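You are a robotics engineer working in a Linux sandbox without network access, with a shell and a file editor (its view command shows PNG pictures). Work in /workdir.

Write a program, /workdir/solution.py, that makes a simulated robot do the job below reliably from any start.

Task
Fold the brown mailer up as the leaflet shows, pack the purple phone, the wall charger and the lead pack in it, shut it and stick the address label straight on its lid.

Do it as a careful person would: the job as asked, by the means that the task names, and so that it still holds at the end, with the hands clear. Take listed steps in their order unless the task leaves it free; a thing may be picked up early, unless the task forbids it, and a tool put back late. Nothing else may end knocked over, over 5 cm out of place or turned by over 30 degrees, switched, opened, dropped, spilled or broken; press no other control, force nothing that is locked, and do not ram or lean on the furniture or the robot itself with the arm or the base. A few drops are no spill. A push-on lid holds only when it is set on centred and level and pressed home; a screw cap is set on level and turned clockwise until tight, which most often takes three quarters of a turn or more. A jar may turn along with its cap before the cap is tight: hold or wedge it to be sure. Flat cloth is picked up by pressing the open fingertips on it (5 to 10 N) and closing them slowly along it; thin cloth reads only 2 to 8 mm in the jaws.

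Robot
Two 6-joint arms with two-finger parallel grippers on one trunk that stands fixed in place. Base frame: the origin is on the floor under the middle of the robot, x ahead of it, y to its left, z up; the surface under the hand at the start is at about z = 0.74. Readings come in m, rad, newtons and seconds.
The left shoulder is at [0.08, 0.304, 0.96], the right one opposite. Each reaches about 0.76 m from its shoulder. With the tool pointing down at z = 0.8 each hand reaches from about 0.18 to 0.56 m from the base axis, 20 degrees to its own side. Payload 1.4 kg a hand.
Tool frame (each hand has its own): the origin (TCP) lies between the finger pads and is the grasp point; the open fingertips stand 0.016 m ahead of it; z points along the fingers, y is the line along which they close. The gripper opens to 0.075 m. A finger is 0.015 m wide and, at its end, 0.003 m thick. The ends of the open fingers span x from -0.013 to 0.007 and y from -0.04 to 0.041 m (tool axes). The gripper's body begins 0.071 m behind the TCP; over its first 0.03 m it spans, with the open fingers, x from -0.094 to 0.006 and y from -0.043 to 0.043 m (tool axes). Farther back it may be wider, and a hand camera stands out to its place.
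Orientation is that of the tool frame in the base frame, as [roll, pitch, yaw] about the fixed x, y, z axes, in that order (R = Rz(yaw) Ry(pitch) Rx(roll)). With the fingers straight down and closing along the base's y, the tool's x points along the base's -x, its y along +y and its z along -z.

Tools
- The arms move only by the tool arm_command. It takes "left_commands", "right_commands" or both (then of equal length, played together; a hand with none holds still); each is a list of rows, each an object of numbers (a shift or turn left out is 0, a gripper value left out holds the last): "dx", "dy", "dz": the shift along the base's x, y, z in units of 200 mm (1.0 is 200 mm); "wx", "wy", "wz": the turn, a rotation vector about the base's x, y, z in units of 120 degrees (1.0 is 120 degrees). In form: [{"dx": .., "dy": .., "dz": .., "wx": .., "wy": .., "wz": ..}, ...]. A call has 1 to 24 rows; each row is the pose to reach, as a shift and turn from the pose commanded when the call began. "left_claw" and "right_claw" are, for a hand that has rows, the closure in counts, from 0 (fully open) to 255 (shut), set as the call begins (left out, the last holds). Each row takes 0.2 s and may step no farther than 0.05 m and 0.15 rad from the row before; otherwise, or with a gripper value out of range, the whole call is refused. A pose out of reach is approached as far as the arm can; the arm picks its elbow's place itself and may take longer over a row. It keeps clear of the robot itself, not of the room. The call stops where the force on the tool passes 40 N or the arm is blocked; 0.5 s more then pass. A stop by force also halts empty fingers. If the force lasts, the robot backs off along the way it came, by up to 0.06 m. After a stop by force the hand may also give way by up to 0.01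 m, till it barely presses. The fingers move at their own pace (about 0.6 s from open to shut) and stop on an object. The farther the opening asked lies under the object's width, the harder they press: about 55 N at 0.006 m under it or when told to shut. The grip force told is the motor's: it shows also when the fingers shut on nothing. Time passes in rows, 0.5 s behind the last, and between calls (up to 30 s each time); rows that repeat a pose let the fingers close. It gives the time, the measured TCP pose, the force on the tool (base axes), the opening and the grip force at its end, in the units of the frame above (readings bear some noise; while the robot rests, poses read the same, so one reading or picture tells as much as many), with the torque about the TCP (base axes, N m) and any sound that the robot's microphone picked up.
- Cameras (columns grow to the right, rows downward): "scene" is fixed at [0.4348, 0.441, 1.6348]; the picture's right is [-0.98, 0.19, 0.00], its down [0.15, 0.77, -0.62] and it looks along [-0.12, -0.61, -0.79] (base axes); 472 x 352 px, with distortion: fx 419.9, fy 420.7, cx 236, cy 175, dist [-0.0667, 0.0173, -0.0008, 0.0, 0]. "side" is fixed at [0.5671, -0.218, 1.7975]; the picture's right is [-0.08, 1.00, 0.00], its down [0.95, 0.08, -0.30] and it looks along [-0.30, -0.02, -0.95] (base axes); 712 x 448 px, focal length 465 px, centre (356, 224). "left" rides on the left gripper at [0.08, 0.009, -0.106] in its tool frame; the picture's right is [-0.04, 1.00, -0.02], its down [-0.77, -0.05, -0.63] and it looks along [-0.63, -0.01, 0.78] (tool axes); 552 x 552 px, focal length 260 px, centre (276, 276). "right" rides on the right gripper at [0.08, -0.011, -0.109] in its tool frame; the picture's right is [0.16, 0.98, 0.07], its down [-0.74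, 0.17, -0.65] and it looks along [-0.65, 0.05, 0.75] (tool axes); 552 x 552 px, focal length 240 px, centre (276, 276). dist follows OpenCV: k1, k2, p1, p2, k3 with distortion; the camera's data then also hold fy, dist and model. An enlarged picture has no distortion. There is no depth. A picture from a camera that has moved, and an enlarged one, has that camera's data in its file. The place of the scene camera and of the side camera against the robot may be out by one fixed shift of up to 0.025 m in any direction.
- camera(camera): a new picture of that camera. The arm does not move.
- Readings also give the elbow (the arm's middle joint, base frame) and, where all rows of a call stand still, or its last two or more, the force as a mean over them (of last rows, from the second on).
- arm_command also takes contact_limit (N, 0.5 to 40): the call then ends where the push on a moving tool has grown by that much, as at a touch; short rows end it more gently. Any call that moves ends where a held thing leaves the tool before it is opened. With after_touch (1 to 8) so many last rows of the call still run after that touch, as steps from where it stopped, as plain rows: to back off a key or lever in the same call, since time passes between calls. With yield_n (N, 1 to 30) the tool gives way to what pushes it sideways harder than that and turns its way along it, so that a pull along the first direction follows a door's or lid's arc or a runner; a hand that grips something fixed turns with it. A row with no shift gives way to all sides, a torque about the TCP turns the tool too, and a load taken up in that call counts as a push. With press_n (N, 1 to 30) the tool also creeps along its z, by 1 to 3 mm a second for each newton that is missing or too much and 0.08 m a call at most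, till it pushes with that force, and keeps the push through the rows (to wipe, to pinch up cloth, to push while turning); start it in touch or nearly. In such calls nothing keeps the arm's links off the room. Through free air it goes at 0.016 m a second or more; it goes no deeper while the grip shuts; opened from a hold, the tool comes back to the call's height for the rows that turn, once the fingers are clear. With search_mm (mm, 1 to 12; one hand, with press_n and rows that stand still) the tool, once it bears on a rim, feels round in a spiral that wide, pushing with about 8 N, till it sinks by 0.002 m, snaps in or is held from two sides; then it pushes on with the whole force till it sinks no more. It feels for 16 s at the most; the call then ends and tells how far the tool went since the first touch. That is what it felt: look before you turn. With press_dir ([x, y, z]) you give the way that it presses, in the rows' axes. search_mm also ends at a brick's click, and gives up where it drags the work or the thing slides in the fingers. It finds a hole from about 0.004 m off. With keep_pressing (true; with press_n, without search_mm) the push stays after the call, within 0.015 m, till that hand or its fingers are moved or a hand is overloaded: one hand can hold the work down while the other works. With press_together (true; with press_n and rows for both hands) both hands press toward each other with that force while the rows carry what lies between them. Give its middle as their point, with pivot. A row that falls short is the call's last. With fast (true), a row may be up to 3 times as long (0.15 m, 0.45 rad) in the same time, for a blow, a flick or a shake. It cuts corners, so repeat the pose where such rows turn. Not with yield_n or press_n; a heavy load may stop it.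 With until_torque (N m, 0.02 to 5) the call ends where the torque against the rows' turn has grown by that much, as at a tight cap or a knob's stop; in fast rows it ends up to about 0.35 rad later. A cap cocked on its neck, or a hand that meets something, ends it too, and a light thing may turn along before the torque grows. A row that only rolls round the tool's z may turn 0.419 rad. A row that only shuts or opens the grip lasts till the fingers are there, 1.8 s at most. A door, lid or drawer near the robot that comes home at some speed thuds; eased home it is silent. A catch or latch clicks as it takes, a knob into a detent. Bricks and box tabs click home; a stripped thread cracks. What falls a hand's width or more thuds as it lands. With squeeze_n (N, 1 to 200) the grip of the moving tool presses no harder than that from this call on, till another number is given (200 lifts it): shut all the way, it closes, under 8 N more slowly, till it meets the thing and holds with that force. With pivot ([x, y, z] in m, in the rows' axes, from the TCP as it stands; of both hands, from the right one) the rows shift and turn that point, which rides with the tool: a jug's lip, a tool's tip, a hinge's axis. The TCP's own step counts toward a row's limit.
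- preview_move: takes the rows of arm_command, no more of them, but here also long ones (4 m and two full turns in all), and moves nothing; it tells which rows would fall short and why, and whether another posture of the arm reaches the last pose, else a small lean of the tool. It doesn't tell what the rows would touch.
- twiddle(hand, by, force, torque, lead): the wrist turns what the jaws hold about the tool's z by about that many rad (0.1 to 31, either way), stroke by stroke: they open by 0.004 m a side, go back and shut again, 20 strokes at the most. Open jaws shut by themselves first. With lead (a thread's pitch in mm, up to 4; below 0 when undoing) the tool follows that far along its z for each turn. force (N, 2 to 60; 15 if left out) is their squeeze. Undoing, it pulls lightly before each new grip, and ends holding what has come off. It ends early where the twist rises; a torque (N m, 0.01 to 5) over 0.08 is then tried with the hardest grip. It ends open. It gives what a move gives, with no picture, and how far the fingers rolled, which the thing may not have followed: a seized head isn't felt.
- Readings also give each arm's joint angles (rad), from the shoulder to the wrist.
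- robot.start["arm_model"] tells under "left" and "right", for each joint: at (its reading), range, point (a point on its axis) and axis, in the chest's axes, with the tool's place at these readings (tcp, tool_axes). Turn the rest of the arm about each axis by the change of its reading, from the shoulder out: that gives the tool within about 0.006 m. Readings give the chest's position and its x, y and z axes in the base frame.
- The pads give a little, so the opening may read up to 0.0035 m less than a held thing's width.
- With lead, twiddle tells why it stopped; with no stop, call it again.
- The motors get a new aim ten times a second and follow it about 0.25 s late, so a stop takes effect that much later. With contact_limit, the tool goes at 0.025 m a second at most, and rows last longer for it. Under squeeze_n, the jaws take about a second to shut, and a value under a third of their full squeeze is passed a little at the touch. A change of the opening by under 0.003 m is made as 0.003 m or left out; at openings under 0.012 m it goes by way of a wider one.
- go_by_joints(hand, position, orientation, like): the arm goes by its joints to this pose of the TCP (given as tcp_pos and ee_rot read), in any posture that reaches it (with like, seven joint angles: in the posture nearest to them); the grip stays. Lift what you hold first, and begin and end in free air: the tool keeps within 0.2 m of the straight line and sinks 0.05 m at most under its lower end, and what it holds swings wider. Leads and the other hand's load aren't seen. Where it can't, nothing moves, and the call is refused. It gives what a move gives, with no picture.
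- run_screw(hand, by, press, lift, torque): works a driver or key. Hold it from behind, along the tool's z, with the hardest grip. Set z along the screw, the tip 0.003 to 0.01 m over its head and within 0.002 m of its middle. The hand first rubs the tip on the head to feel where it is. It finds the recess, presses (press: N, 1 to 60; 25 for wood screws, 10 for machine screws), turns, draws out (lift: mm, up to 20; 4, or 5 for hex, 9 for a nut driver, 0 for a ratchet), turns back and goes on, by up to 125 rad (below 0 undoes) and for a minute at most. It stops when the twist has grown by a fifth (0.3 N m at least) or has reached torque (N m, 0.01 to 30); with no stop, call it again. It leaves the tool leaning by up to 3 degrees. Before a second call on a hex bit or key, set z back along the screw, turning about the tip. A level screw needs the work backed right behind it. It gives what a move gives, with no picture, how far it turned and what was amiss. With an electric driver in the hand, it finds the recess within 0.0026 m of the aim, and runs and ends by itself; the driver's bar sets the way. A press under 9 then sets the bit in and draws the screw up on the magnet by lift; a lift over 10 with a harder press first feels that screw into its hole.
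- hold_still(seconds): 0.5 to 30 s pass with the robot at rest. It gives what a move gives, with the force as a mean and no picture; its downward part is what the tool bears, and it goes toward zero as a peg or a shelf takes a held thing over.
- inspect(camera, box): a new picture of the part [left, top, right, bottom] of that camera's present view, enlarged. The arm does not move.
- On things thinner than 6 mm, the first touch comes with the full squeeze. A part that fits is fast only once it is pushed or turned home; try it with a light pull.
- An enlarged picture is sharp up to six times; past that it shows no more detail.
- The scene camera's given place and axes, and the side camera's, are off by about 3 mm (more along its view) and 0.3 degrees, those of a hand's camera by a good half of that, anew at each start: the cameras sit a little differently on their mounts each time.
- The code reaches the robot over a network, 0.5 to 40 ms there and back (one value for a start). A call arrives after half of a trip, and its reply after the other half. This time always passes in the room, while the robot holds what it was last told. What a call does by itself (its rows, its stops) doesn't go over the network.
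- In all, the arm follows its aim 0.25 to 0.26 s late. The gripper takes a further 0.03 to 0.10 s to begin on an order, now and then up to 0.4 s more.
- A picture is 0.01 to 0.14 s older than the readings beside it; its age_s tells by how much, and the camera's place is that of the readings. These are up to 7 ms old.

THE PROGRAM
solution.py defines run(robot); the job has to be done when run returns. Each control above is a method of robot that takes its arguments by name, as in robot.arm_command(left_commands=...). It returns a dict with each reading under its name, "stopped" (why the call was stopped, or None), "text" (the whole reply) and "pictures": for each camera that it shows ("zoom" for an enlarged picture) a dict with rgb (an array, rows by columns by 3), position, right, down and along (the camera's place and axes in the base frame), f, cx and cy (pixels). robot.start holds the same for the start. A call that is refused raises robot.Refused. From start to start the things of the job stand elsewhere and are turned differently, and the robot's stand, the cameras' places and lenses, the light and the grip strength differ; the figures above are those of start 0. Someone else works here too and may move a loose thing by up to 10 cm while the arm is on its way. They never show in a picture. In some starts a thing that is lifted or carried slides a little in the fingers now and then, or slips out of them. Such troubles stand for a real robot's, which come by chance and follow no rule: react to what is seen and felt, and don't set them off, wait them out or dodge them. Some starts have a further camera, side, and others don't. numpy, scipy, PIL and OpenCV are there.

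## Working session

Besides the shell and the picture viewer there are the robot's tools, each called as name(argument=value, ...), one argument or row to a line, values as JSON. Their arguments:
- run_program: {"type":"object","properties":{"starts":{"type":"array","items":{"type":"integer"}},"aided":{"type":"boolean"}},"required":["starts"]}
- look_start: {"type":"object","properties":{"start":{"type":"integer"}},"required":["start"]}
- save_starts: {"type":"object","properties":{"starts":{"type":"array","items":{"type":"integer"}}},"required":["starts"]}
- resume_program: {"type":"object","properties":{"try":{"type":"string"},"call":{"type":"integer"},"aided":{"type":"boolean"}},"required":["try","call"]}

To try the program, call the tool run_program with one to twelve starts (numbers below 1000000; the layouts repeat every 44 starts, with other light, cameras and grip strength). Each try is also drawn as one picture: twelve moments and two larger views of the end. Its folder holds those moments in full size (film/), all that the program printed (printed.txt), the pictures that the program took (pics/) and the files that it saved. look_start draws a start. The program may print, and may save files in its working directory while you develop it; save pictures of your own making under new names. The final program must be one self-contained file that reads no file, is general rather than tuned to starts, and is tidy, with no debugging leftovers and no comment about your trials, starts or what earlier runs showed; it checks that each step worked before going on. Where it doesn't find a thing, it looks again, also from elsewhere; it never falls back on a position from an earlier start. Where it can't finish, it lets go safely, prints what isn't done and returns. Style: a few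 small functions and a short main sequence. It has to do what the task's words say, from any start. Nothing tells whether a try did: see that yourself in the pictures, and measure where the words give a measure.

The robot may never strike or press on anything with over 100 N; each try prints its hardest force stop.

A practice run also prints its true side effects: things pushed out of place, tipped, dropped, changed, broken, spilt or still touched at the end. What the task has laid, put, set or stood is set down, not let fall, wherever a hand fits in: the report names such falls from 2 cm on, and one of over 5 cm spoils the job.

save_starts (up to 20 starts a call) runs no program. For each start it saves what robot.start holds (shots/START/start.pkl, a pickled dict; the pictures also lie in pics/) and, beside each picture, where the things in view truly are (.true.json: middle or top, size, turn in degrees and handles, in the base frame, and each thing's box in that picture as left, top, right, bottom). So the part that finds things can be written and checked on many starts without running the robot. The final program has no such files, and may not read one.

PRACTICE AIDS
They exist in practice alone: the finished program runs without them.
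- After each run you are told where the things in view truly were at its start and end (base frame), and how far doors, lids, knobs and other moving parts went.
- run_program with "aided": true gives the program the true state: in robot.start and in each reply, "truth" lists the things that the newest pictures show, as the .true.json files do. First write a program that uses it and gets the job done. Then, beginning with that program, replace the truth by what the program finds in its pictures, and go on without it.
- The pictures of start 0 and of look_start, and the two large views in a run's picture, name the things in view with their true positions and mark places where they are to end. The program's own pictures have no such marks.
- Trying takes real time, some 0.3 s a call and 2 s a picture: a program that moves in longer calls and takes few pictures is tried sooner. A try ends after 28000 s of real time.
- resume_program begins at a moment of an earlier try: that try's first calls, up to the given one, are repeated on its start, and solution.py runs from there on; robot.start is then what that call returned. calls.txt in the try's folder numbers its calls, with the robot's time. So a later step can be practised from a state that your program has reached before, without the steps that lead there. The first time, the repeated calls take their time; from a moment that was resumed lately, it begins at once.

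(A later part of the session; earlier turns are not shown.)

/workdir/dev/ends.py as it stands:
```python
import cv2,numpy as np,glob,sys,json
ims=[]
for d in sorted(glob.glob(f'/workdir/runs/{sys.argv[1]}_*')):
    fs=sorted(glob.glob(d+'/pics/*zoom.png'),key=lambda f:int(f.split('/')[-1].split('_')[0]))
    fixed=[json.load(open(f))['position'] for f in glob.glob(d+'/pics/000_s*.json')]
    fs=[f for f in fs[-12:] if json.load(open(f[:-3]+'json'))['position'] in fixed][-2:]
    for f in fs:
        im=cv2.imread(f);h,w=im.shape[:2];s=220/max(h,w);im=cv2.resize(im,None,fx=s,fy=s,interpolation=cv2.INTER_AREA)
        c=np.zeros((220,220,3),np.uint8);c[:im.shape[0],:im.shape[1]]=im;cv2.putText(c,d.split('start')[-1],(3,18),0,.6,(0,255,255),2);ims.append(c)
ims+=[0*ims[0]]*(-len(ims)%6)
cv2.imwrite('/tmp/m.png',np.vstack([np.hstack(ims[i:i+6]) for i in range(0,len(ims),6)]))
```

run_program(
  starts=[794,773,799,760,771,777,780,788,759,761,779,774],
)

```text
start 794: the program ran to its end; ended at 1164 s after 843 calls; force stops 0; side effects: none; picture: runs/140_start794/film.png
truly, at the start (base frame, m): brown mailer middle [0.379, -0.238, 0.731], turned 95.0 degrees; purple phone middle [0.589, -0.012, 0.738], turned -70.0 degrees; brown mailer inside top [0.375, -0.238, 0.732], turned 95.0 degrees; wall charger middle [0.444, 0.086, 0.738], turned -133.0 degrees; lead pack middle [0.618, 0.102, 0.738], turned 90.0 degrees; address label middle [0.372, -0.549, 0.805], turned -76.0 degrees; brown mailer back wall middle [0.292, -0.245, 0.731], turned to -0.0 degrees (shut 90.0, open 0.0); brown mailer lid middle [0.207, -0.252, 0.731], turned to -0.0 degrees (shut 90.0, open 0.0); brown mailer right back ear middle [0.285, -0.132, 0.731],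 turned to 0.0 degrees (shut 90.0, open 0.0); brown mailer left back ear middle [0.303, -0.358, 0.731], turned to 0.0 degrees (shut 90.0, open 0.0); brown mailer right outer wall middle [0.37, -0.116, 0.731], turned to -0.0 degrees (shut 90.0, open 0.0); brown mailer left outer wall middle [0.389, -0.36, 0.731], turned to -0.0 degrees (shut 90.0, open 0.0); brown mailer right lid wing middle [0.197, -0.146, 0.731], turned to 0.0 degrees (shut 90.0, open 0.0); brown mailer front wall middle [0.465, -0.231, 0.731], turned to 0.0 degrees (shut 90.0, open 0.0); brown mailer left lid wing middle [0.214, -0.357, 0.731], turned to 0.0 degrees (shut 90.0, open 0.0); brown mailer right wall top middle [0.367, -0.083, 0.731], turned to 0.0 degrees (shut 90.0, open 0.0)
truly, at the end (base frame, m): brown mailer middle [0.417, -0.004, 0.731], turned -91.0 degrees; purple phone middle [0.399, -0.005, 0.74], turned 179.0 degrees; brown mailer inside top [0.421, -0.004, 0.732], turned -91.0 degrees; wall charger middle [0.401, 0.002, 0.755], turned 88.0 degrees; lead pack middle [0.399, -0.008, 0.771], turned -93.0 degrees; address label middle [0.415, -0.035, 0.792], turned -90.0 degrees; label feeder middle [0.411, -0.539, 0.768], turned -76.0 degrees; blue phone plug middle [0.379, -0.654, 0.734], turned -96.0 degrees; blue lead middle [0.269, -0.671, 0.732]; brown mailer left wall top middle [0.418, 0.084, 0.793], turned to 88.7 degrees (shut 90.0, open 0.0); brown mailer right wall top middle [0.415, -0.093, 0.793], turned to 88.5 degrees (shut 90.0, open 0.0); brown mailer left front ear middle [0.387, 0.085, 0.761], turned to 89.5 degrees (shut 90.0, open 0.0); brown mailer right front ear middle [0.383, -0.092, 0.761], turned to 89.5 degrees (shut 90.0, open 0.0); brown mailer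 left outer wall middle [0.418, 0.087, 0.762], turned to 89.6 degrees (shut 90.0, open 0.0); brown mailer right outer wall middle [0.415, -0.095, 0.762], turned to 89.6 degrees (shut 90.0, open 0.0); brown mailer left inner wall middle [0.418, 0.082, 0.763], turned to 90.7 degrees (shut 90.0, open 0.0)
truly, parts that move: brown mailer back wall turns from 90 (shut) to 0 (open) degrees: -0 at the start, -2.4 to 147.3 on the way, 91.2 at the end; brown mailer lid turns from 90 (shut) to 0 (open) degrees: -0 at the start, -30.9 to 91.1 on the way, 90.9 at the end; brown mailer right back ear turns from 90 (shut) to 0 (open) degrees: 0 at the start, -4 to 151.3 on the way, 89.5 at the end; brown mailer left back ear turns from 90 (shut) to 0 (open) degrees: 0 at the start, -26.4 to 143.8 on the way, 89.5 at the end; brown mailer right outer wall turns from 90 (shut) to 0 (open) degrees: -0 at the start, -0 to 90.4 on the way, 89.6 at the end; brown mailer left outer wall turns from 90 (shut) to 0 (open) degrees: -0 at the start, -1.4 to 90.4 on the way, 89.6 at the end; brown mailer right lid wing turns from 90 (shut) to 0 (open) degrees: 0 at the start, -0.9 to 164.1 on the way, 91.8 at the end; brown mailer front wall turns from 90 (shut) to 0 (open) degrees: 0 at the start, 0 to 149.9 on the way, 89.2 at the end
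Trouble: the lid is not shut
Done.

start 773: the program ran to its end; ended at 1182 s after 844 calls; force stops 1, the hardest at 40 N; side effects: none; picture: runs/140_start773/film.png
truly, at the start (base frame, m): brown mailer middle [0.416, 0.07, 0.745], turned 99.0 degrees; purple phone middle [0.259, 0.31, 0.751], turned 102.0 degrees; brown mailer inside top [0.412, 0.069, 0.746], turned 99.0 degrees; wall charger middle [0.274, 0.222, 0.752], turned -39.0 degrees; lead pack middle [0.522, 0.292, 0.752], turned 155.0 degrees; address label middle [0.4, -0.265, 0.819], turned -104.0 degrees; brown mailer right back ear middle [0.314, 0.168, 0.745], turned to 0.0 degrees (shut 90.0, open 0.0); brown mailer right wall top middle [0.392, 0.223, 0.745], turned to 0.0 degrees (shut 90.0, open 0.0); brown mailer right inner wall middle [0.387, 0.256, 0.745], turned to 0.0 degrees (shut 90.0, open 0.0); brown mailer right outer wall middle [0.397, 0.19, 0.745], turned to -0.0 degrees (shut 90.0, open 0.0); blue lead middle [0.315, -0.522, 0.746]; brown mailer right lid wing middle [0.228, 0.147, 0.745], turned to 0.0 degrees (shut 90.0, open 0.0); blue phone plug middle [0.421, -0.49, 0.748], turned -88.0 degrees; label feeder middle [0.439, -0.275, 0.781], turned -104.0 degrees; brown mailer right front ear middle [0.483, 0.195, 0.745], turned to -0.0 degrees (shut 90.0, open 0.0); brown mailer back wall middle [0.33, 0.056, 0.745], turned to -0.0 degrees (shut 90.0, open 0.0)
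truly, at the end (base frame, m): brown mailer middle [0.385, 0.02, 0.745], turned -86.0 degrees; purple phone middle [0.369, 0.019, 0.753], turned 9.0 degrees; brown mailer inside top [0.389, 0.02, 0.746], turned -86.0 degrees; wall charger middle [0.372, 0.014, 0.769], turned -82.0 degrees; lead pack middle [0.372, 0.022, 0.785], turned 96.0 degrees; address label middle [0.386, -0.01, 0.806], turned -85.0 degrees; blue lead middle [0.315, -0.522, 0.746]; label feeder middle [0.439, -0.275, 0.781], turned -104.0 degrees; blue phone plug middle [0.421, -0.49, 0.748], turned -88.0 degrees; blue usb plug middle [0.424, -0.546, 0.748], turned -88.0 degrees; black lead middle [0.317, -0.636, 0.746]; black banana plug middle [0.428, -0.604, 0.749], turned -88.0 degrees; brown mailer left wall top middle [0.378, 0.108, 0.807], turned to 87.1 degrees (shut 90.0, open 0.0); brown mailer left front ear middle [0.347, 0.106, 0.775], turned to 89.5 degrees (shut 90.0, open 0.0); brown mailer left outer wall middle [0.378, 0.111, 0.776], turned to 89.6 degrees (shut 90.0, open 0.0); brown mailer left inner wall middle [0.379, 0.105, 0.777], turned to 92.2 degrees (shut 90.0, open 0.0)
truly, parts that move: brown mailer right back ear turns from 90 (shut) to 0 (open) degrees: 0 at the start, -4.9 to 150.9 on the way, 89.5 at the end; brown mailer right wall top turns from 90 (shut) to 0 (open) degrees: 0 at the start, -0.1 to 103.7 on the way, 88.7 at the end; brown mailer right inner wall turns from 90 (shut) to 0 (open) degrees: 0 at the start, 0 to 104.7 on the way, 90.6 at the end; brown mailer right outer wall turns from 90 (shut) to 0 (open) degrees: -0 at the start, -0.4 to 90.4 on the way, 89.6 at the end; brown mailer right lid wing turns from 90 (shut) to 0 (open) degrees: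 0 at the start, -1.6 to 163.1 on the way, 90.9 at the end; brown mailer right front ear turns from 90 (shut) to 0 (open) degrees: -0 at the start, -22.8 to 150.7 on the way, 89.5 at the end; brown mailer back wall turns from 90 (shut) to 0 (open) degrees: -0 at the start, -1.1 to 147.8 on the way, 91.2 at the end; brown mailer left lid wing turns from 90 (shut) to 0 (open) degrees: 0 at the start, 0 to 163.4 on the way, 91.4 at the end
Done.

start 799: the program ran to its end; ended at 1193 s after 846 calls; force stops 0; side effects: none; picture: runs/140_start799/film.png
truly, at the start (base frame, m): brown mailer middle [0.385, -0.092, 0.739], turned -91.0 degrees; purple phone middle [0.362, 0.224, 0.745], turned 97.0 degrees; brown mailer inside top [0.389, -0.092, 0.74], turned -91.0 degrees; wall charger middle [0.707, 0.032, 0.746], turned -99.0 degrees; lead pack middle [0.519, 0.148, 0.746], turned 118.0 degrees; address label middle [0.582, -0.344, 0.813], turned -99.0 degrees; brown mailer left inner wall middle [0.388, 0.097, 0.739], turned to 0.0 degrees (shut 90.0, open 0.0); brown mailer left front ear middle [0.301, 0.023, 0.739], turned to -0.0 degrees (shut 90.0, open 0.0); brown mailer left wall top middle [0.387, 0.064, 0.739], turned to 0.0 degrees (shut 90.0, open 0.0); brown mailer left outer wall middle [0.387, 0.03, 0.739], turned to -0.0 degrees (shut 90.0, open 0.0); brown mailer front wall middle [0.298, -0.09, 0.739], turned to 0.0 degrees (shut 90.0, open 0.0); brown mailer right front ear middle [0.298, -0.203, 0.739], turned to -0.0 degrees (shut 90.0, open 0.0); brown mailer right outer wall middle [0.383, -0.213, 0.739], turned to -0.0 degrees (shut 90.0, open 0.0); brown mailer left back ear middle [0.472, 0.02, 0.739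], turned to 0.0 degrees (shut 90.0, open 0.0); brown mailer right wall top middle [0.383, -0.247, 0.739], turned to 0.0 degrees (shut 90.0, open 0.0); brown mailer right inner wall middle [0.382, -0.28, 0.739], turned to 0.0 degrees (shut 90.0, open 0.0)
truly, at the end (base frame, m): brown mailer middle [0.395, -0.002, 0.739], turned -91.0 degrees; purple phone middle [0.377, -0.007, 0.747], turned 1.0 degrees; brown mailer inside top [0.399, -0.002, 0.74], turned -91.0 degrees; wall charger middle [0.378, -0.017, 0.763], turned -89.0 degrees; lead pack middle [0.38, -0.005, 0.779], turned 92.0 degrees; address label middle [0.394, -0.031, 0.8], turned -91.0 degrees; blue lead middle [0.35, -0.61, 0.74]; blue phone plug middle [0.458, -0.586, 0.742], turned -92.0 degrees; brown mailer right wall top middle [0.394, -0.091, 0.801], turned to 87.2 degrees (shut 90.0, open 0.0); brown mailer left wall top middle [0.397, 0.086, 0.801], turned to 87.1 degrees (shut 90.0, open 0.0); blue usb plug middle [0.457, -0.642, 0.742], turned -92.0 degrees; brown mailer right front ear middle [0.362, -0.09, 0.769], turned to 89.5 degrees (shut 90.0, open 0.0); brown mailer left front ear middle [0.365, 0.087, 0.769], turned to 89.5 degrees (shut 90.0, open 0.0); brown mailer right outer wall middle [0.394, -0.093, 0.77], turned to 89.6 degrees (shut 90.0, open 0.0); brown mailer right inner wall middle [0.394, -0.089, 0.771], turned to 92.8 degrees (shut 90.0, open 0.0); brown mailer left outer wall middle [0.397, 0.089, 0.77], turned to 89.6 degrees (shut 90.0, open 0.0)
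truly, parts that move: brown mailer left inner wall turns from 90 (shut) to 0 (open) degrees: 0 at the start, 0 to 103.2 on the way, 92.5 at the end; brown mailer left front ear turns from 90 (shut) to 0 (open) degrees: -0 at the start, -24.1 to 152.1 on the way, 89.5 at the end; brown mailer left wall top turns from 90 (shut) to 0 (open) degrees: 0 at the start, 0 to 103.8 on the way, 87.1 at the end; brown mailer left outer wall turns from 90 (shut) to 0 (open) degrees: -0 at the start, -0.9 to 90.4 on the way, 89.6 at the end; brown mailer front wall turns from 90 (shut) to 0 (open) degrees: 0 at the start, 0 to 151.6 on the way, 89.3 at the end; brown mailer right front ear turns from 90 (shut) to 0 (open) degrees: -0 at the start, -24.1 to 154.7 on the way, 89.5 at the end; brown mailer right outer wall turns from 90 (shut) to 0 (open) degrees: -0 at the start, -0 to 90.4 on the way, 89.6 at the end; brown mailer left back ear turns from 90 (shut) to 0 (open) degrees: 0 at the start, -31.6 to 145.6 on the way, 89.5 at the end
Done.

start 760: the program ran to its end; ended at 1047 s after 760 calls; force stops 0; side effects: none; picture: runs/140_start760/film.png
truly, at the start (base frame, m): brown mailer middle [0.284, -0.283, 0.742], turned -14.0 degrees; purple phone middle [0.332, 0.137, 0.748], turned 32.0 degrees; brown mailer inside top [0.285, -0.28, 0.743], turned -14.0 degrees; wall charger middle [0.44, 0.118, 0.749], turned -126.0 degrees; lead pack middle [0.549, 0.087, 0.749], turned -42.0 degrees; address label middle [0.398, -0.501, 0.816], turned -98.0 degrees; brown mailer tuck flap middle [0.345, -0.035, 0.742], turned to -0.0 degrees (shut 90.0, open 0.0); brown mailer back wall middle [0.305, -0.199, 0.742], turned to -0.0 degrees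 (shut 90.0, open 0.0); brown mailer front wall middle [0.263, -0.368, 0.742], turned to 0.0 degrees (shut 90.0, open 0.0); brown mailer left lid wing middle [0.223, -0.089, 0.742], turned to 0.0 degrees (shut 90.0, open 0.0); brown mailer left outer wall middle [0.165, -0.254, 0.742], turned to -0.0 degrees (shut 90.0, open 0.0); brown mailer lid middle [0.325, -0.116, 0.742], turned to -0.0 degrees (shut 90.0, open 0.0); brown mailer right outer wall middle [0.402, -0.313, 0.742], turned to -0.0 degrees (shut 90.0, open 0.0); brown mailer left back ear middle [0.194, -0.174, 0.742], turned to 0.0 degrees (shut 90.0, open 0.0); brown mailer right back ear middle [0.414, -0.227, 0.742], turned to 0.0 degrees (shut 90.0, open 0.0); brown mailer left front ear middle [0.154, -0.339, 0.742], turned to -0.0 degrees (shut 90.0, open 0.0)
truly, at the end (base frame, m): brown mailer middle [0.399, 0.0, 0.742], turned -86.0 degrees; purple phone middle [0.381, 0.002, 0.75], turned -178.0 degrees; brown mailer inside top [0.403, 0.0, 0.743], turned -86.0 degrees; wall charger middle [0.381, 0.009, 0.766], turned 92.0 degrees; lead pack middle [0.378, 0.003, 0.782], turned 93.0 degrees; address label middle [0.399, -0.028, 0.803], turned -85.0 degrees; label feeder middle [0.438, -0.507, 0.778], turned -98.0 degrees; blue phone plug middle [0.291, -0.634, 0.745], turned -97.0 degrees; blue lead middle [0.18, -0.648, 0.743]; brown mailer left wall top middle [0.392, 0.089, 0.804], turned to 88.3 degrees (shut 90.0, open 0.0); blue usb plug middle [0.284, -0.689, 0.745], turned -97.0 degrees; brown mailer right wall top middle [0.406, -0.088, 0.804], turned to 87.3 degrees (shut 90.0, open 0.0); brown mailer left front ear middle [0.361, 0.086, 0.771], turned to 89.5 degrees (shut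 90.0, open 0.0); brown mailer left outer wall middle [0.392, 0.091, 0.773], turned to 89.6 degrees (shut 90.0, open 0.0); brown mailer right front ear middle [0.374, -0.091, 0.771], turned to 89.5 degrees (shut 90.0, open 0.0); brown mailer left inner wall middle [0.392, 0.086, 0.773], turned to 91.0 degrees (shut 90.0, open 0.0)
truly, parts that move: brown mailer tuck flap turns from 90 (shut) to 0 (open) degrees: -0 at the start, -0 to 118.1 on the way, 88.6 at the end; brown mailer back wall turns from 90 (shut) to 0 (open) degrees: -0 at the start, -1.9 to 147.5 on the way, 91.2 at the end; brown mailer front wall turns from 90 (shut) to 0 (open) degrees: 0 at the start, 0 to 146.3 on the way, 89.2 at the end; brown mailer left lid wing turns from 90 (shut) to 0 (open) degrees: 0 at the start, -0.6 to 163 on the way, 91.1 at the end; brown mailer left outer wall turns from 90 (shut) to 0 (open) degrees: -0 at the start, -0.4 to 90.4 on the way, 89.6 at the end; brown mailer lid turns from 90 (shut) to 0 (open) degrees: -0 at the start, -31.3 to 91.3 on the way, 91 at the end; brown mailer right outer wall turns from 90 (shut) to 0 (open) degrees: -0 at the start, -0 to 90.4 on the way, 89.6 at the end; brown mailer left back ear turns from 90 (shut) to 0 (open) degrees: 0 at the start, -25.9 to 143.8 on the way, 89.5 at the end
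Done.

start 771: the program ran to its end; ended at 1092 s after 813 calls; force stops 1, the hardest at 40 N; side effects: none; picture: runs/140_start771/film.png
truly, at the start (base frame, m): brown mailer middle [0.327, -0.131, 0.75], turned -88.0 degrees; purple phone middle [0.372, 0.162, 0.757], turned -18.0 degrees; brown mailer inside top [0.331, -0.131, 0.751], turned -88.0 degrees; wall charger middle [0.68, 0.096, 0.757], turned -150.0 degrees; lead pack middle [0.486, 0.151, 0.757], turned 0.0 degrees; address label middle [0.463, -0.464, 0.824], turned -122.0 degrees; brown mailer right outer wall middle [0.331, -0.253, 0.75], turned to -0.0 degrees (shut 90.0, open 0.0); brown mailer right wall top middle [0.332, -0.287, 0.75], turned to 0.0 degrees (shut 90.0, open 0.0); brown mailer right front ear middle [0.245, -0.247, 0.75], turned to -0.0 degrees (shut 90.0, open 0.0); brown mailer right inner wall middle [0.333, -0.319, 0.75], turned to 0.0 degrees (shut 90.0, open 0.0); brown mailer right back ear middle [0.416, -0.242, 0.75], turned to 0.0 degrees (shut 90.0, open 0.0); brown mailer front wall middle [0.241, -0.134, 0.75], turned to 0.0 degrees (shut 90.0, open 0.0); brown mailer back wall middle [0.414, -0.129, 0.75], turned to -0.0 degrees (shut 90.0, open 0.0); brown mailer right lid wing middle [0.504, -0.232, 0.75], turned to 0.0 degrees (shut 90.0, open 0.0); brown mailer lid middle [0.5, -0.126, 0.75], turned to -0.0 degrees (shut 90.0, open 0.0); brown mailer left outer wall middle [0.323, -0.009, 0.75], turned to -0.0 degrees (shut 90.0, open 0.0)
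truly, at the end (base frame, m): brown mailer middle [0.423, 0.007, 0.75], turned -85.0 degrees; purple phone middle [0.402, 0.003, 0.759], turned 8.0 degrees; brown mailer inside top [0.427, 0.008, 0.751], turned -85.0 degrees; wall charger middle [0.404, -0.009, 0.774], turned -82.0 degrees; lead pack middle [0.403, -0.001, 0.79], turned -81.0 degrees; address label middle [0.427, -0.021, 0.811], turned -84.0 degrees; label feeder middle [0.497, -0.485, 0.787], turned -122.0 degrees; blue phone plug middle [0.362, -0.629, 0.753], turned -103.0 degrees; blue lead middle [0.25, -0.631, 0.751]; brown mailer left wall top middle [0.416, 0.096, 0.812], turned to 88.4 degrees (shut 90.0, open 0.0); blue usb plug middle [0.349, -0.684, 0.754], turned -103.0 degrees; brown mailer right wall top middle [0.431, -0.081, 0.812], turned to 87.3 degrees (shut 90.0, open 0.0); brown mailer left front ear middle [0.384, 0.093, 0.78], turned to 89.5 degrees (shut 90.0, open 0.0); brown mailer right front ear middle [0.399, -0.084, 0.78], turned to 89.5 degrees (shut 90.0, open 0.0); brown mailer left outer wall middle [0.416, 0.098, 0.781], turned to 89.6 degrees (shut 90.0, open 0.0); brown mailer left inner wall middle [0.416, 0.093, 0.782], turned to 90.9 degrees (shut 90.0, open 0.0)
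truly, parts that move: brown mailer right outer wall turns from 90 (shut) to 0 (open) degrees: -0 at the start, -0 to 90.4 on the way, 89.6 at the end; brown mailer right wall top turns from 90 (shut) to 0 (open) degrees: 0 at the start, -0.1 to 103 on the way, 87.3 at the end; brown mailer right front ear turns from 90 (shut) to 0 (open) degrees: -0 at the start, -24.2 to 151.3 on the way, 89.5 at the end; brown mailer right inner wall turns from 90 (shut) to 0 (open) degrees: 0 at the start, 0 to 96.7 on the way, 92.4 at the end; brown mailer right back ear turns from 90 (shut) to 0 (open) degrees: 0 at the start, -5.2 to 149.5 on the way, 89.5 at the end; brown mailer front wall turns from 90 (shut) to 0 (open) degrees: 0 at the start, 0 to 151.5 on the way, 89.2 at the end; brown mailer back wall turns from 90 (shut) to 0 (open) degrees: -0 at the start, -3 to 147.9 on the way, 91.2 at the end; brown mailer right lid wing turns from 90 (shut) to 0 (open) degrees: 0 at the start, -1.1 to 166.2 on the way, 92.5 at the end
Done.

start 777: the program ran to its end; ended at 994 s after 710 calls; force stops 0; side effects: none; picture: runs/140_start777/film.png
truly, at the start (base frame, m): brown mailer middle [0.406, -0.023, 0.739], turned -71.0 degrees; purple phone middle [0.64, 0.074, 0.748], turned 92.0 degrees; brown mailer inside top [0.41, -0.022, 0.74], turned -71.0 degrees; wall charger middle [0.532, 0.124, 0.748], turned -97.0 degrees; lead pack middle [0.465, 0.206, 0.746], turned 163.0 degrees; address label middle [0.493, -0.39, 0.813], turned -111.0 degrees; brown mailer right front ear middle [0.363, -0.158, 0.739], turned to -0.0 degrees (shut 90.0, open 0.0); brown mailer front wall middle [0.324, -0.052, 0.739], turned to 0.0 degrees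 (shut 90.0, open 0.0); brown mailer right outer wall middle [0.446, -0.139, 0.739], turned to -0.0 degrees (shut 90.0, open 0.0); brown mailer left inner wall middle [0.344, 0.154, 0.739], turned to -0.0 degrees (shut 90.0, open 0.0); brown mailer right wall top middle [0.457, -0.17, 0.739], turned to -0.0 degrees (shut 90.0, open 0.0); brown mailer left wall top middle [0.355, 0.123, 0.739], turned to -0.0 degrees (shut 90.0, open 0.0); brown mailer left outer wall middle [0.366, 0.092, 0.739], turned to 0.0 degrees (shut 90.0, open 0.0); brown mailer left front ear middle [0.288, 0.055, 0.739], turned to -0.0 degrees (shut 90.0, open 0.0); brown mailer right inner wall middle [0.468, -0.201, 0.739], turned to -0.0 degrees (shut 90.0, open 0.0); brown mailer left back ear middle [0.449, 0.112, 0.739], turned to 0.0 degrees (shut 90.0, open 0.0)
truly, at the end (base frame, m): brown mailer middle [0.393, -0.006, 0.739], turned -91.0 degrees; purple phone middle [0.381, -0.003, 0.748], turned 1.0 degrees; brown mailer inside top [0.397, -0.006, 0.74], turned -91.0 degrees; wall charger middle [0.381, 0.005, 0.763], turned 91.0 degrees; lead pack middle [0.383, -0.01, 0.779], turned -89.0 degrees; address label middle [0.393, -0.033, 0.801], turned -91.0 degrees; blue lead middle [0.257, -0.552, 0.741]; blue phone plug middle [0.368, -0.549, 0.743], turned -103.0 degrees; label feeder middle [0.531, -0.405, 0.776], turned -111.0 degrees; blue usb plug middle [0.356, -0.603, 0.743], turned -103.0 degrees; black banana plug middle [0.345, -0.66, 0.744], turned -103.0 degrees; black lead middle [0.23, -0.663, 0.741]; brown mailer right wall top middle [0.391, -0.094, 0.802], turned to 87.5 degrees (shut 90.0, open 0.0); brown mailer left wall top middle [0.395, 0.083, 0.802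], turned to 87.1 degrees (shut 90.0, open 0.0); brown mailer right front ear middle [0.36, -0.093, 0.769], turned to 89.5 degrees (shut 90.0, open 0.0); brown mailer right outer wall middle [0.391, -0.097, 0.771], turned to 89.6 degrees (shut 90.0, open 0.0)
truly, parts that move: brown mailer right front ear turns from 90 (shut) to 0 (open) degrees: -0 at the start, -13.2 to 153.2 on the way, 89.5 at the end; brown mailer front wall turns from 90 (shut) to 0 (open) degrees: 0 at the start, 0 to 147.3 on the way, 89.2 at the end; brown mailer right outer wall turns from 90 (shut) to 0 (open) degrees: -0 at the start, -0 to 90.4 on the way, 89.6 at the end; brown mailer left inner wall turns from 90 (shut) to 0 (open) degrees: -0 at the start, -0 to 104.6 on the way, 92.5 at the end; brown mailer right wall top turns from 90 (shut) to 0 (open) degrees: -0 at the start, -0 to 104 on the way, 87.5 at the end; brown mailer left wall top turns from 90 (shut) to 0 (open) degrees: -0 at the start, -0 to 103.2 on the way, 87.1 at the end; brown mailer left outer wall turns from 90 (shut) to 0 (open) degrees: 0 at the start, 0 to 90.4 on the way, 89.6 at the end; brown mailer left front ear turns from 90 (shut) to 0 (open) degrees: -0 at the start, -13.2 to 153.6 on the way, 89.5 at the end
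Done.

start 780: the program ran to its end; ended at 1140 s after 784 calls; force stops 0; side effects: none; picture: runs/140_start780/film.png
truly, at the start (base frame, m): brown mailer middle [0.404, 0.006, 0.741], turned -40.0 degrees; purple phone middle [0.285, 0.274, 0.748], turned 153.0 degrees; brown mailer inside top [0.407, 0.009, 0.742], turned -40.0 degrees; wall charger middle [0.42, 0.244, 0.75], turned -148.0 degrees; lead pack middle [0.539, 0.226, 0.75], turned 164.0 degrees; address label middle [0.506, -0.242, 0.815], turned -111.0 degrees; brown mailer front wall middle [0.349, -0.061, 0.741], turned to 0.0 degrees (shut 90.0, open 0.0); brown mailer left front ear middle [0.263, 0.013, 0.741], turned to 0.0 degrees (shut 90.0, open 0.0); brown mailer right front ear middle [0.436, -0.133, 0.741], turned to -0.0 degrees (shut 90.0, open 0.0); brown mailer left back ear middle [0.372, 0.144, 0.741], turned to 0.0 degrees (shut 90.0, open 0.0); brown mailer left outer wall middle [0.311, 0.084, 0.741], turned to 0.0 degrees (shut 90.0, open 0.0); brown mailer right outer wall middle [0.498, -0.073, 0.741], turned to -0.0 degrees (shut 90.0, open 0.0); brown mailer left lid wing middle [0.435, 0.207, 0.741], turned to -0.0 degrees (shut 90.0, open 0.0); brown mailer left inner wall middle [0.26, 0.126, 0.741], turned to -0.0 degrees (shut 90.0, open 0.0); brown mailer left wall top middle [0.285, 0.105, 0.741], turned to -0.0 degrees (shut 90.0, open 0.0); brown mailer right wall top middle [0.524, -0.094, 0.741], turned to -0.0 degrees (shut 90.0, open 0.0)
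truly, at the end (base frame, m): brown mailer middle [0.389, -0.018, 0.741], turned -90.0 degrees; purple phone middle [0.37, -0.025, 0.75], turned -176.0 degrees; brown mailer inside top [0.393, -0.018, 0.742], turned -90.0 degrees; wall charger middle [0.373, -0.011, 0.765], turned 95.0 degrees; lead pack middle [0.372, -0.02, 0.781], turned 96.0 degrees; address label middle [0.391, -0.048, 0.803], turned -91.0 degrees; blue lead middle [0.453, -0.517, 0.743]; label feeder middle [0.544, -0.256, 0.778], turned -111.0 degrees; brown mailer right wall top middle [0.389, -0.107, 0.804], turned to 87.3 degrees (shut 90.0, open 0.0); blue phone plug middle [0.553, -0.469, 0.745], turned -79.0 degrees; brown mailer right front ear middle [0.357, -0.106, 0.771], turned to 89.5 degrees (shut 90.0, open 0.0); brown mailer right outer wall middle [0.389, -0.109, 0.773], turned to 89.6 degrees (shut 90.0, open 0.0); brown mailer right inner wall middle [0.389, -0.104, 0.773], turned to 92.7 degrees (shut 90.0, open 0.0); brown mailer right lid wing middle [0.388, -0.099, 0.778], turned to 93.5 degrees (shut 90.0, open 0.0); black lead middle [0.473, -0.629, 0.743]; blue usb plug middle [0.564, -0.524, 0.745], turned -79.0 degrees
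truly, parts that move: brown mailer front wall turns from 90 (shut) to 0 (open) degrees: 0 at the start, 0 to 148.1 on the way, 89.2 at the end; brown mailer left front ear turns from 90 (shut) to 0 (open) degrees: 0 at the start, -15 to 153.1 on the way, 89.5 at the end; brown mailer right front ear turns from 90 (shut) to 0 (open) degrees: -0 at the start, -15 to 151.2 on the way, 89.5 at the end; brown mailer left back ear turns from 90 (shut) to 0 (open) degrees: 0 at the start, -26.9 to 144.2 on the way, 89.5 at the end; brown mailer left outer wall turns from 90 (shut) to 0 (open) degrees: 0 at the start, -0.9 to 90.4 on the way, 89.6 at the end; brown mailer right outer wall turns from 90 (shut) to 0 (open) degrees: -0 at the start, -0 to 90.4 on the way, 89.6 at the end; brown mailer left lid wing turns from 90 (shut) to 0 (open) degrees: -0 at the start, -34.8 to 166.1 on the way, 93.2 at the end; brown mailer left inner wall turns from 90 (shut) to 0 (open) degrees: -0 at the start, -0 to 105.7 on the way, 93 at the end
Trouble: the mailer was lost from sight
Done.

start 788: the program ran to its end; ended at 1079 s after 787 calls; force stops 0; side effects: none; picture: runs/140_start788/film.png
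truly, at the start (base frame, m): brown mailer middle [0.374, 0.041, 0.75], turned -127.0 degrees; purple phone middle [0.696, 0.045, 0.756], turned 129.0 degrees; brown mailer inside top [0.377, 0.038, 0.751], turned -127.0 degrees; wall charger middle [0.576, 0.111, 0.757], turned 49.0 degrees; lead pack middle [0.729, 0.158, 0.757], turned -86.0 degrees; address label middle [0.51, -0.4, 0.824], turned -110.0 degrees; brown mailer right inner wall middle [0.262, -0.11, 0.75], turned to 0.0 degrees (shut 90.0, open 0.0); brown mailer front wall middle [0.305, 0.093, 0.75], turned to 0.0 degrees (shut 90.0, open 0.0); brown mailer right wall top middle [0.281, -0.084, 0.75], turned to 0.0 degrees (shut 90.0, open 0.0); brown mailer left front ear middle [0.374, 0.183, 0.75], turned to -0.0 degrees (shut 90.0, open 0.0); brown mailer right back ear middle [0.375, -0.101, 0.75], turned to 0.0 degrees (shut 90.0, open 0.0); brown mailer right outer wall middle [0.301, -0.057, 0.75], turned to -0.0 degrees (shut 90.0, open 0.0); brown mailer left outer wall middle [0.447, 0.139, 0.75], turned to -0.0 degrees (shut 90.0, open 0.0); brown mailer right lid wing middle [0.45, -0.148, 0.75], turned to 0.0 degrees (shut 90.0, open 0.0); brown mailer left wall top middle [0.467, 0.165, 0.75], turned to 0.0 degrees (shut 90.0, open 0.0); brown mailer right front ear middle [0.238, 0.001, 0.75], turned to -0.0 degrees (shut 90.0, open 0.0)
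truly, at the end (base frame, m): brown mailer middle [0.398, -0.005, 0.75], turned -92.0 degrees; purple phone middle [0.385, -0.006, 0.758], turned -2.0 degrees; brown mailer inside top [0.402, -0.005, 0.751], turned -92.0 degrees; wall charger middle [0.385, 0.002, 0.774], turned 87.0 degrees; lead pack middle [0.387, -0.008, 0.79], turned -93.0 degrees; address label middle [0.396, -0.034, 0.811], turned -92.0 degrees; blue lead middle [0.25, -0.572, 0.751]; blue phone plug middle [0.361, -0.567, 0.753], turned -102.0 degrees; label feeder middle [0.548, -0.414, 0.786], turned -110.0 degrees; blue usb plug middle [0.35, -0.622, 0.753], turned -102.0 degrees; black banana plug middle [0.339, -0.679, 0.754], turned -102.0 degrees; brown mailer right wall top middle [0.395, -0.094, 0.812], turned to 88.3 degrees (shut 90.0, open 0.0); brown mailer left wall top middle [0.401, 0.084, 0.812], turned to 89.0 degrees (shut 90.0, open 0.0); black lead middle [0.224, -0.683, 0.751]; brown mailer right front ear middle [0.364, -0.092, 0.779], turned to 89.5 degrees (shut 90.0, open 0.0); brown mailer left front ear middle [0.369, 0.085, 0.779], turned to 89.5 degrees (shut 90.0, open 0.0)
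truly, parts that move: brown mailer right inner wall turns from 90 (shut) to 0 (open) degrees: 0 at the start, 0 to 108.8 on the way, 91 at the end; brown mailer front wall turns from 90 (shut) to 0 (open) degrees: 0 at the start, 0 to 148.3 on the way, 89.2 at the end; brown mailer right wall top turns from 90 (shut) to 0 (open) degrees: 0 at the start, 0 to 103.7 on the way, 88.3 at the end; brown mailer left front ear turns from 90 (shut) to 0 (open) degrees: -0 at the start, -15.3 to 152.1 on the way, 89.5 at the end; brown mailer right back ear turns from 90 (shut) to 0 (open) degrees: 0 at the start, -5.4 to 149.4 on the way, 89.5 at the end; brown mailer right outer wall turns from 90 (shut) to 0 (open) degrees: -0 at the start, -0 to 90.4 on the way, 89.6 at the end; brown mailer left outer wall turns from 90 (shut) to 0 (open) degrees: -0 at the start, -0.4 to 90.4 on the way, 89.6 at the end; brown mailer right lid wing turns from 90 (shut) to 0 (open) degrees: 0 at the start, -0.5 to 165.1 on the way, 92.3 at the end
Trouble: the charger is not seen where it was set down
Done.

start 759: the program ran to its end; ended at 933 s after 682 calls; force stops 0; side effects: none; picture: runs/140_start759/film.png
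truly, at the start (base frame, m): brown mailer middle [0.359, 0.011, 0.744], turned -104.0 degrees; purple phone middle [0.565, 0.163, 0.75], turned -110.0 degrees; brown mailer inside top [0.363, 0.01, 0.745], turned -104.0 degrees; wall charger middle [0.393, 0.301, 0.751], turned -59.0 degrees; lead pack middle [0.562, 0.266, 0.751], turned -141.0 degrees; address label middle [0.444, -0.293, 0.818], turned -117.0 degrees; brown mailer left front ear middle [0.304, 0.142, 0.744], turned to -0.0 degrees (shut 90.0, open 0.0); brown mailer right front ear middle [0.249, -0.078, 0.744], turned to -0.0 degrees (shut 90.0, open 0.0); brown mailer right outer wall middle [0.329, -0.107, 0.744], turned to -0.0 degrees (shut 90.0, open 0.0); brown mailer right wall top middle [0.321, -0.139, 0.744], turned to 0.0 degrees (shut 90.0, open 0.0); brown mailer left outer wall middle [0.389, 0.129, 0.744], turned to -0.0 degrees (shut 90.0, open 0.0); brown mailer left wall top middle [0.397, 0.162, 0.744], turned to 0.0 degrees (shut 90.0, open 0.0); brown mailer right inner wall middle [0.313, -0.171, 0.744], turned to 0.0 degrees (shut 90.0, open 0.0); brown mailer left inner wall middle [0.405, 0.193, 0.744], turned to 0.0 degrees (shut 90.0, open 0.0); brown mailer front wall middle [0.275, 0.032, 0.744], turned to 0.0 degrees (shut 90.0, open 0.0); brown mailer right back ear middle [0.414, -0.12, 0.744], turned to 0.0 degrees (shut 90.0, open 0.0)
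truly, at the end (base frame, m): brown mailer middle [0.4, 0.016, 0.744], turned -92.0 degrees; purple phone middle [0.382, 0.018, 0.752], turned -3.0 degrees; brown mailer inside top [0.404, 0.016, 0.745], turned -92.0 degrees; wall charger middle [0.383, 0.01, 0.768], turned -93.0 degrees; lead pack middle [0.384, 0.022, 0.784], turned 87.0 degrees; address label middle [0.398, -0.013, 0.805], turned -92.0 degrees; blue lead middle [0.32, -0.521, 0.745]; label feeder middle [0.48, -0.312, 0.78], turned -117.0 degrees; blue phone plug middle [0.43, -0.507, 0.747], turned -97.0 degrees; blue usb plug middle [0.423, -0.563, 0.747], turned -97.0 degrees; black lead middle [0.304, -0.634, 0.745]; black banana plug middle [0.418, -0.621, 0.748], turned -97.0 degrees; brown mailer left wall top middle [0.404, 0.105, 0.806], turned to 88.7 degrees (shut 90.0, open 0.0); brown mailer left front ear middle [0.373, 0.106, 0.774], turned to 89.5 degrees (shut 90.0, open 0.0); brown mailer left outer wall middle [0.404, 0.107, 0.775], turned to 89.6 degrees (shut 90.0, open 0.0); brown mailer left inner wall middle [0.404, 0.102, 0.776], turned to 90.6 degrees (shut 90.0, open 0.0)
truly, parts that move: brown mailer left front ear turns from 90 (shut) to 0 (open) degrees: -0 at the start, -14.1 to 151.9 on the way, 89.5 at the end; brown mailer right front ear turns from 90 (shut) to 0 (open) degrees: -0 at the start, -14.1 to 155.4 on the way, 89.5 at the end; brown mailer right outer wall turns from 90 (shut) to 0 (open) degrees: -0 at the start, -0 to 90.4 on the way, 89.6 at the end; brown mailer right wall top turns from 90 (shut) to 0 (open) degrees: 0 at the start, 0 to 103.9 on the way, 88.4 at the end; brown mailer left outer wall turns from 90 (shut) to 0 (open) degrees: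 -0 at the start, -0.6 to 90.5 on the way, 89.6 at the end; brown mailer left wall top turns from 90 (shut) to 0 (open) degrees: 0 at the start, 0 to 102.4 on the way, 88.7 at the end; brown mailer right inner wall turns from 90 (shut) to 0 (open) degrees: 0 at the start, 0 to 105.8 on the way, 91 at the end; brown mailer left inner wall turns from 90 (shut) to 0 (open) degrees: 0 at the start, 0 to 106.5 on the way, 90.6 at the end
Done.

start 761: the program ran to its end; ended at 1199 s after 864 calls; force stops 0; side effects: none; picture: runs/140_start761/film.png
truly, at the start (base frame, m): brown mailer middle [0.354, 0.026, 0.738], turned -102.0 degrees; purple phone middle [0.264, 0.221, 0.744], turned -90.0 degrees; brown mailer inside top [0.358, 0.025, 0.739], turned -102.0 degrees; wall charger middle [0.579, 0.225, 0.745], turned -28.0 degrees; lead pack middle [0.51, 0.142, 0.746], turned 92.0 degrees; address label middle [0.239, -0.412, 0.812], turned -72.0 degrees; brown mailer left inner wall middle [0.392, 0.21, 0.738], turned to 0.0 degrees (shut 90.0, open 0.0); brown mailer left wall top middle [0.385, 0.178, 0.738], turned to 0.0 degrees (shut 90.0, open 0.0); brown mailer left front ear middle [0.293, 0.154, 0.738], turned to -0.0 degrees (shut 90.0, open 0.0); brown mailer left outer wall middle [0.379, 0.145, 0.738], turned to 0.0 degrees (shut 90.0, open 0.0); brown mailer left back ear middle [0.46, 0.119, 0.738], turned to -0.0 degrees (shut 90.0, open 0.0); brown mailer right front ear middle [0.247, -0.068, 0.738], turned to -0.0 degrees (shut 90.0, open 0.0); brown mailer front wall middle [0.269, 0.043, 0.738], turned to 0.0 degrees (shut 90.0, open 0.0); brown mailer right outer wall middle [0.329, -0.094, 0.738], turned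 to -0.0 degrees (shut 90.0, open 0.0); brown mailer right wall top middle [0.322, -0.126, 0.738], turned to -0.0 degrees (shut 90.0, open 0.0); brown mailer right inner wall middle [0.315, -0.158, 0.738], turned to -0.0 degrees (shut 90.0, open 0.0)
truly, at the end (base frame, m): brown mailer middle [0.408, 0.009, 0.738], turned -85.0 degrees; purple phone middle [0.391, 0.006, 0.746], turned 4.0 degrees; brown mailer inside top [0.412, 0.009, 0.739], turned -85.0 degrees; wall charger middle [0.392, 0.002, 0.762], turned -85.0 degrees; lead pack middle [0.391, 0.006, 0.778], turned 94.0 degrees; address label middle [0.407, -0.02, 0.799], turned -86.0 degrees; label feeder middle [0.277, -0.4, 0.774], turned -72.0 degrees; blue phone plug middle [0.296, -0.543, 0.741], turned -99.0 degrees; blue lead middle [0.185, -0.553, 0.739]; blue usb plug middle [0.287, -0.599, 0.741], turned -99.0 degrees; black banana plug middle [0.279, -0.656, 0.742], turned -99.0 degrees; brown mailer left wall top middle [0.399, 0.097, 0.8], turned to 88.5 degrees (shut 90.0, open 0.0); brown mailer right wall top middle [0.416, -0.08, 0.8], turned to 88.3 degrees (shut 90.0, open 0.0); brown mailer left front ear middle [0.368, 0.094, 0.767], turned to 89.5 degrees (shut 90.0, open 0.0); black lead middle [0.165, -0.666, 0.739]; brown mailer left outer wall middle [0.399, 0.099, 0.769], turned to 89.6 degrees (shut 90.0, open 0.0)
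truly, parts that move: brown mailer left inner wall turns from 90 (shut) to 0 (open) degrees: 0 at the start, 0 to 109.7 on the way, 90.9 at the end; brown mailer left wall top turns from 90 (shut) to 0 (open) degrees: 0 at the start, 0 to 103.2 on the way, 88.5 at the end; brown mailer left front ear turns from 90 (shut) to 0 (open) degrees: -0 at the start, -11.3 to 151.4 on the way, 89.5 at the end; brown mailer left outer wall turns from 90 (shut) to 0 (open) degrees: 0 at the start, -1 to 90.4 on the way, 89.6 at the end; brown mailer left back ear turns from 90 (shut) to 0 (open) degrees: -0 at the start, -26.5 to 145.9 on the way, 89.5 at the end; brown mailer right front ear turns from 90 (shut) to 0 (open) degrees: -0 at the start, -11.3 to 152.8 on the way, 89.5 at the end; brown mailer front wall turns from 90 (shut) to 0 (open) degrees: 0 at the start, 0 to 146.4 on the way, 89.2 at the end; brown mailer right outer wall turns from 90 (shut) to 0 (open) degrees: -0 at the start, -0 to 90.4 on the way, 89.6 at the end
Trouble: the charger is not seen where it was set down
Trouble: the left side wall did not click in
Trouble: the right side wall did not click in
Done.

start 779: the program ran to its end; ended at 1142 s after 811 calls; force stops 0; side effects: none; picture: runs/140_start779/film.png
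truly, at the start (base frame, m): brown mailer middle [0.271, -0.042, 0.75], turned -93.0 degrees; purple phone middle [0.556, 0.194, 0.756], turned 32.0 degrees; brown mailer inside top [0.275, -0.042, 0.751], turned -93.0 degrees; wall charger middle [0.422, 0.211, 0.757], turned -121.0 degrees; lead pack middle [0.537, 0.104, 0.757], turned 144.0 degrees; address label middle [0.359, -0.382, 0.824], turned -125.0 degrees; brown mailer right back ear middle [0.351, -0.159, 0.75], turned to 0.0 degrees (shut 90.0, open 0.0); brown mailer right wall top middle [0.263, -0.197, 0.75], turned to 0.0 degrees (shut 90.0, open 0.0); brown mailer right outer wall middle [0.265, -0.164, 0.75], turned to -0.0 degrees (shut 90.0, open 0.0); brown mailer right inner wall middle [0.262, -0.23, 0.75], turned to 0.0 degrees (shut 90.0, open 0.0); brown mailer right lid wing middle [0.44, -0.157, 0.75], turned to 0.0 degrees (shut 90.0, open 0.0); brown mailer back wall middle [0.358, -0.046, 0.75], turned to -0.0 degrees (shut 90.0, open 0.0); brown mailer lid middle [0.444, -0.051, 0.75], turned to -0.0 degrees (shut 90.0, open 0.0); brown mailer right front ear middle [0.18, -0.151, 0.75], turned to -0.0 degrees (shut 90.0, open 0.0); label feeder middle [0.393, -0.405, 0.786], turned -125.0 degrees; brown mailer front wall middle [0.185, -0.038, 0.75], turned to 0.0 degrees (shut 90.0, open 0.0)
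truly, at the end (base frame, m): brown mailer middle [0.405, -0.001, 0.75], turned -93.0 degrees; purple phone middle [0.39, -0.004, 0.758], turned 176.0 degrees; brown mailer inside top [0.409, -0.002, 0.751], turned -93.0 degrees; wall charger middle [0.394, 0.004, 0.774], turned 87.0 degrees; lead pack middle [0.394, 0.003, 0.79], turned 86.0 degrees; address label middle [0.403, -0.031, 0.811], turned -94.0 degrees; label feeder middle [0.393, -0.405, 0.786], turned -125.0 degrees; blue phone plug middle [0.33, -0.535, 0.753], turned -96.0 degrees; blue lead middle [0.22, -0.551, 0.751]; blue usb plug middle [0.324, -0.591, 0.753], turned -96.0 degrees; black banana plug middle [0.32, -0.649, 0.754], turned -96.0 degrees; black lead middle [0.206, -0.664, 0.751]; brown mailer left wall top middle [0.411, 0.087, 0.812], turned to 87.0 degrees (shut 90.0, open 0.0); brown mailer right wall top middle [0.4, -0.09, 0.812], turned to 87.2 degrees (shut 90.0, open 0.0); brown mailer left front ear middle [0.379, 0.089, 0.78], turned to 89.5 degrees (shut 90.0, open 0.0); black banana plug middle [0.314, -0.704, 0.754], turned -96.0 degrees
truly, parts that move: brown mailer right back ear turns from 90 (shut) to 0 (open) degrees: 0 at the start, -5.3 to 152.2 on the way, 89.5 at the end; brown mailer right wall top turns from 90 (shut) to 0 (open) degrees: 0 at the start, -0.1 to 102.9 on the way, 87.2 at the end; brown mailer right outer wall turns from 90 (shut) to 0 (open) degrees: -0 at the start, -0 to 90.4 on the way, 89.6 at the end; brown mailer right inner wall turns from 90 (shut) to 0 (open) degrees: 0 at the start, 0 to 102.9 on the way, 92.7 at the end; brown mailer right lid wing turns from 90 (shut) to 0 (open) degrees: 0 at the start, -1.5 to 164.7 on the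 way, 92.4 at the end; brown mailer back wall turns from 90 (shut) to 0 (open) degrees: -0 at the start, -2.3 to 148 on the way, 91.2 at the end; brown mailer lid turns from 90 (shut) to 0 (open) degrees: -0 at the start, -31.5 to 91.5 on the way, 90.9 at the end; brown mailer right front ear turns from 90 (shut) to 0 (open) degrees: -0 at the start, -17.1 to 151.7 on the way, 89.5 at the end
Done.

start 774: the program ran to its end; ended at 1047 s after 753 calls; force stops 1, the hardest at 40 N; side effects: none; picture: runs/140_start774/film.png
truly, at the start (base frame, m): brown mailer middle [0.325, -0.051, 0.744], turned -93.0 degrees; purple phone middle [0.26, 0.248, 0.75], turned 94.0 degrees; brown mailer inside top [0.329, -0.051, 0.745], turned -93.0 degrees; wall charger middle [0.575, 0.251, 0.751], turned -18.0 degrees; lead pack middle [0.497, 0.163, 0.751], turned 13.0 degrees; address label middle [0.472, -0.366, 0.818], turned -116.0 degrees; brown mailer right outer wall middle [0.319, -0.173, 0.744], turned to -0.0 degrees (shut 90.0, open 0.0); brown mailer right front ear middle [0.234, -0.16, 0.744], turned to -0.0 degrees (shut 90.0, open 0.0); brown mailer right wall top middle [0.318, -0.206, 0.744], turned to 0.0 degrees (shut 90.0, open 0.0); brown mailer front wall middle [0.239, -0.046, 0.744], turned to 0.0 degrees (shut 90.0, open 0.0); brown mailer right back ear middle [0.405, -0.168, 0.744], turned to 0.0 degrees (shut 90.0, open 0.0); brown mailer back wall middle [0.412, -0.055, 0.744], turned to -0.0 degrees (shut 90.0, open 0.0); brown mailer right inner wall middle [0.316, -0.239, 0.744], turned to 0.0 degrees (shut 90.0, open 0.0); brown mailer left outer wall middle [0.332, 0.071, 0.744], turned to -0.0 degrees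 (shut 90.0, open 0.0); brown mailer right lid wing middle [0.494, -0.165, 0.744], turned to 0.0 degrees (shut 90.0, open 0.0); brown mailer left front ear middle [0.246, 0.066, 0.744], turned to -0.0 degrees (shut 90.0, open 0.0)
truly, at the end (base frame, m): brown mailer middle [0.386, -0.006, 0.744], turned -91.0 degrees; purple phone middle [0.376, -0.004, 0.752], turned -3.0 degrees; brown mailer inside top [0.39, -0.006, 0.745], turned -91.0 degrees; wall charger middle [0.377, -0.009, 0.768], turned -93.0 degrees; lead pack middle [0.377, -0.006, 0.784], turned -94.0 degrees; address label middle [0.386, -0.034, 0.805], turned -91.0 degrees; label feeder middle [0.508, -0.384, 0.78], turned -116.0 degrees; blue lead middle [0.338, -0.583, 0.745]; blue phone plug middle [0.445, -0.553, 0.747], turned -89.0 degrees; blue usb plug middle [0.446, -0.609, 0.747], turned -89.0 degrees; brown mailer right wall top middle [0.385, -0.094, 0.806], turned to 88.8 degrees (shut 90.0, open 0.0); brown mailer left wall top middle [0.387, 0.083, 0.806], turned to 86.9 degrees (shut 90.0, open 0.0); brown mailer right front ear middle [0.353, -0.094, 0.773], turned to 89.5 degrees (shut 90.0, open 0.0); brown mailer right outer wall middle [0.385, -0.097, 0.775], turned to 89.6 degrees (shut 90.0, open 0.0); brown mailer right inner wall middle [0.385, -0.092, 0.775], turned to 90.5 degrees (shut 90.0, open 0.0); brown mailer right lid wing middle [0.384, -0.088, 0.78], turned to 91.4 degrees (shut 90.0, open 0.0)
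truly, parts that move: brown mailer right outer wall turns from 90 (shut) to 0 (open) degrees: -0 at the start, -0 to 90.4 on the way, 89.6 at the end; brown mailer right front ear turns from 90 (shut) to 0 (open) degrees: -0 at the start, -13.6 to 151.3 on the way, 89.5 at the end; brown mailer right wall top turns from 90 (shut) to 0 (open) degrees: 0 at the start, 0 to 104 on the way, 88.8 at the end; brown mailer front wall turns from 90 (shut) to 0 (open) degrees: 0 at the start, 0 to 147.5 on the way, 89.2 at the end; brown mailer right back ear turns from 90 (shut) to 0 (open) degrees: 0 at the start, -5.1 to 150.3 on the way, 89.5 at the end; brown mailer back wall turns from 90 (shut) to 0 (open) degrees: -0 at the start, -2.6 to 147.9 on the way, 91.2 at the end; brown mailer right inner wall turns from 90 (shut) to 0 (open) degrees: 0 at the start, -0.1 to 106.5 on the way, 90.5 at the end; brown mailer left outer wall turns from 90 (shut) to 0 (open) degrees: -0 at the start, -0 to 90.4 on the way, 89.6 at the end
Done.
```

```bash
cd /workdir && cmp solution.py runs/140_start774/solution.py && echo "solution.py is the tested file"; grep -n "#" solution.py | grep -v -- "-----" | cut -c1-130; grep -n "print(\|open(\|truth" solution.py | cut -c1-130; ./py dev/ends.py 140
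```

```text
solution.py is the tested file
126:# Ends of a call after which the move can go on: card that slips on a finger, or a pose that is all but reached.
128:# The hand as balls: x, y, z, radius.
442:# Colours as log(red / green) + i log(blue / green): hue, its tolerance and the least saturation.
586:# Its own axes: x to the right, y toward the lid, z up from the table. The flat blank's right
587:# half is described (side 1); the left half (side -1) is its mirror image.
811:# Colour, length, width and height of the things to pack.
814:# How far an arm's joint offsets, its mount (shift, tilt) and its camera's seat may be from what is read.
1894:# The fingers' gap, place, lean and force downward, step by step.
2252:    twist = turn(UP, (way[0] - yaw(slip)) / 18)  # a label held by its corner turns as it is flattened
1498:    print(f"Trouble: the {name} " + ("is not seen where it was set down" if arrived else "got out of the fingers"))
2305:            print(f"While letting go: {trouble}")
2329:            print(f"Trouble: {trouble}")
2338:    print("Not done: " + ", ".join(undone) if undone else "Done.")
```

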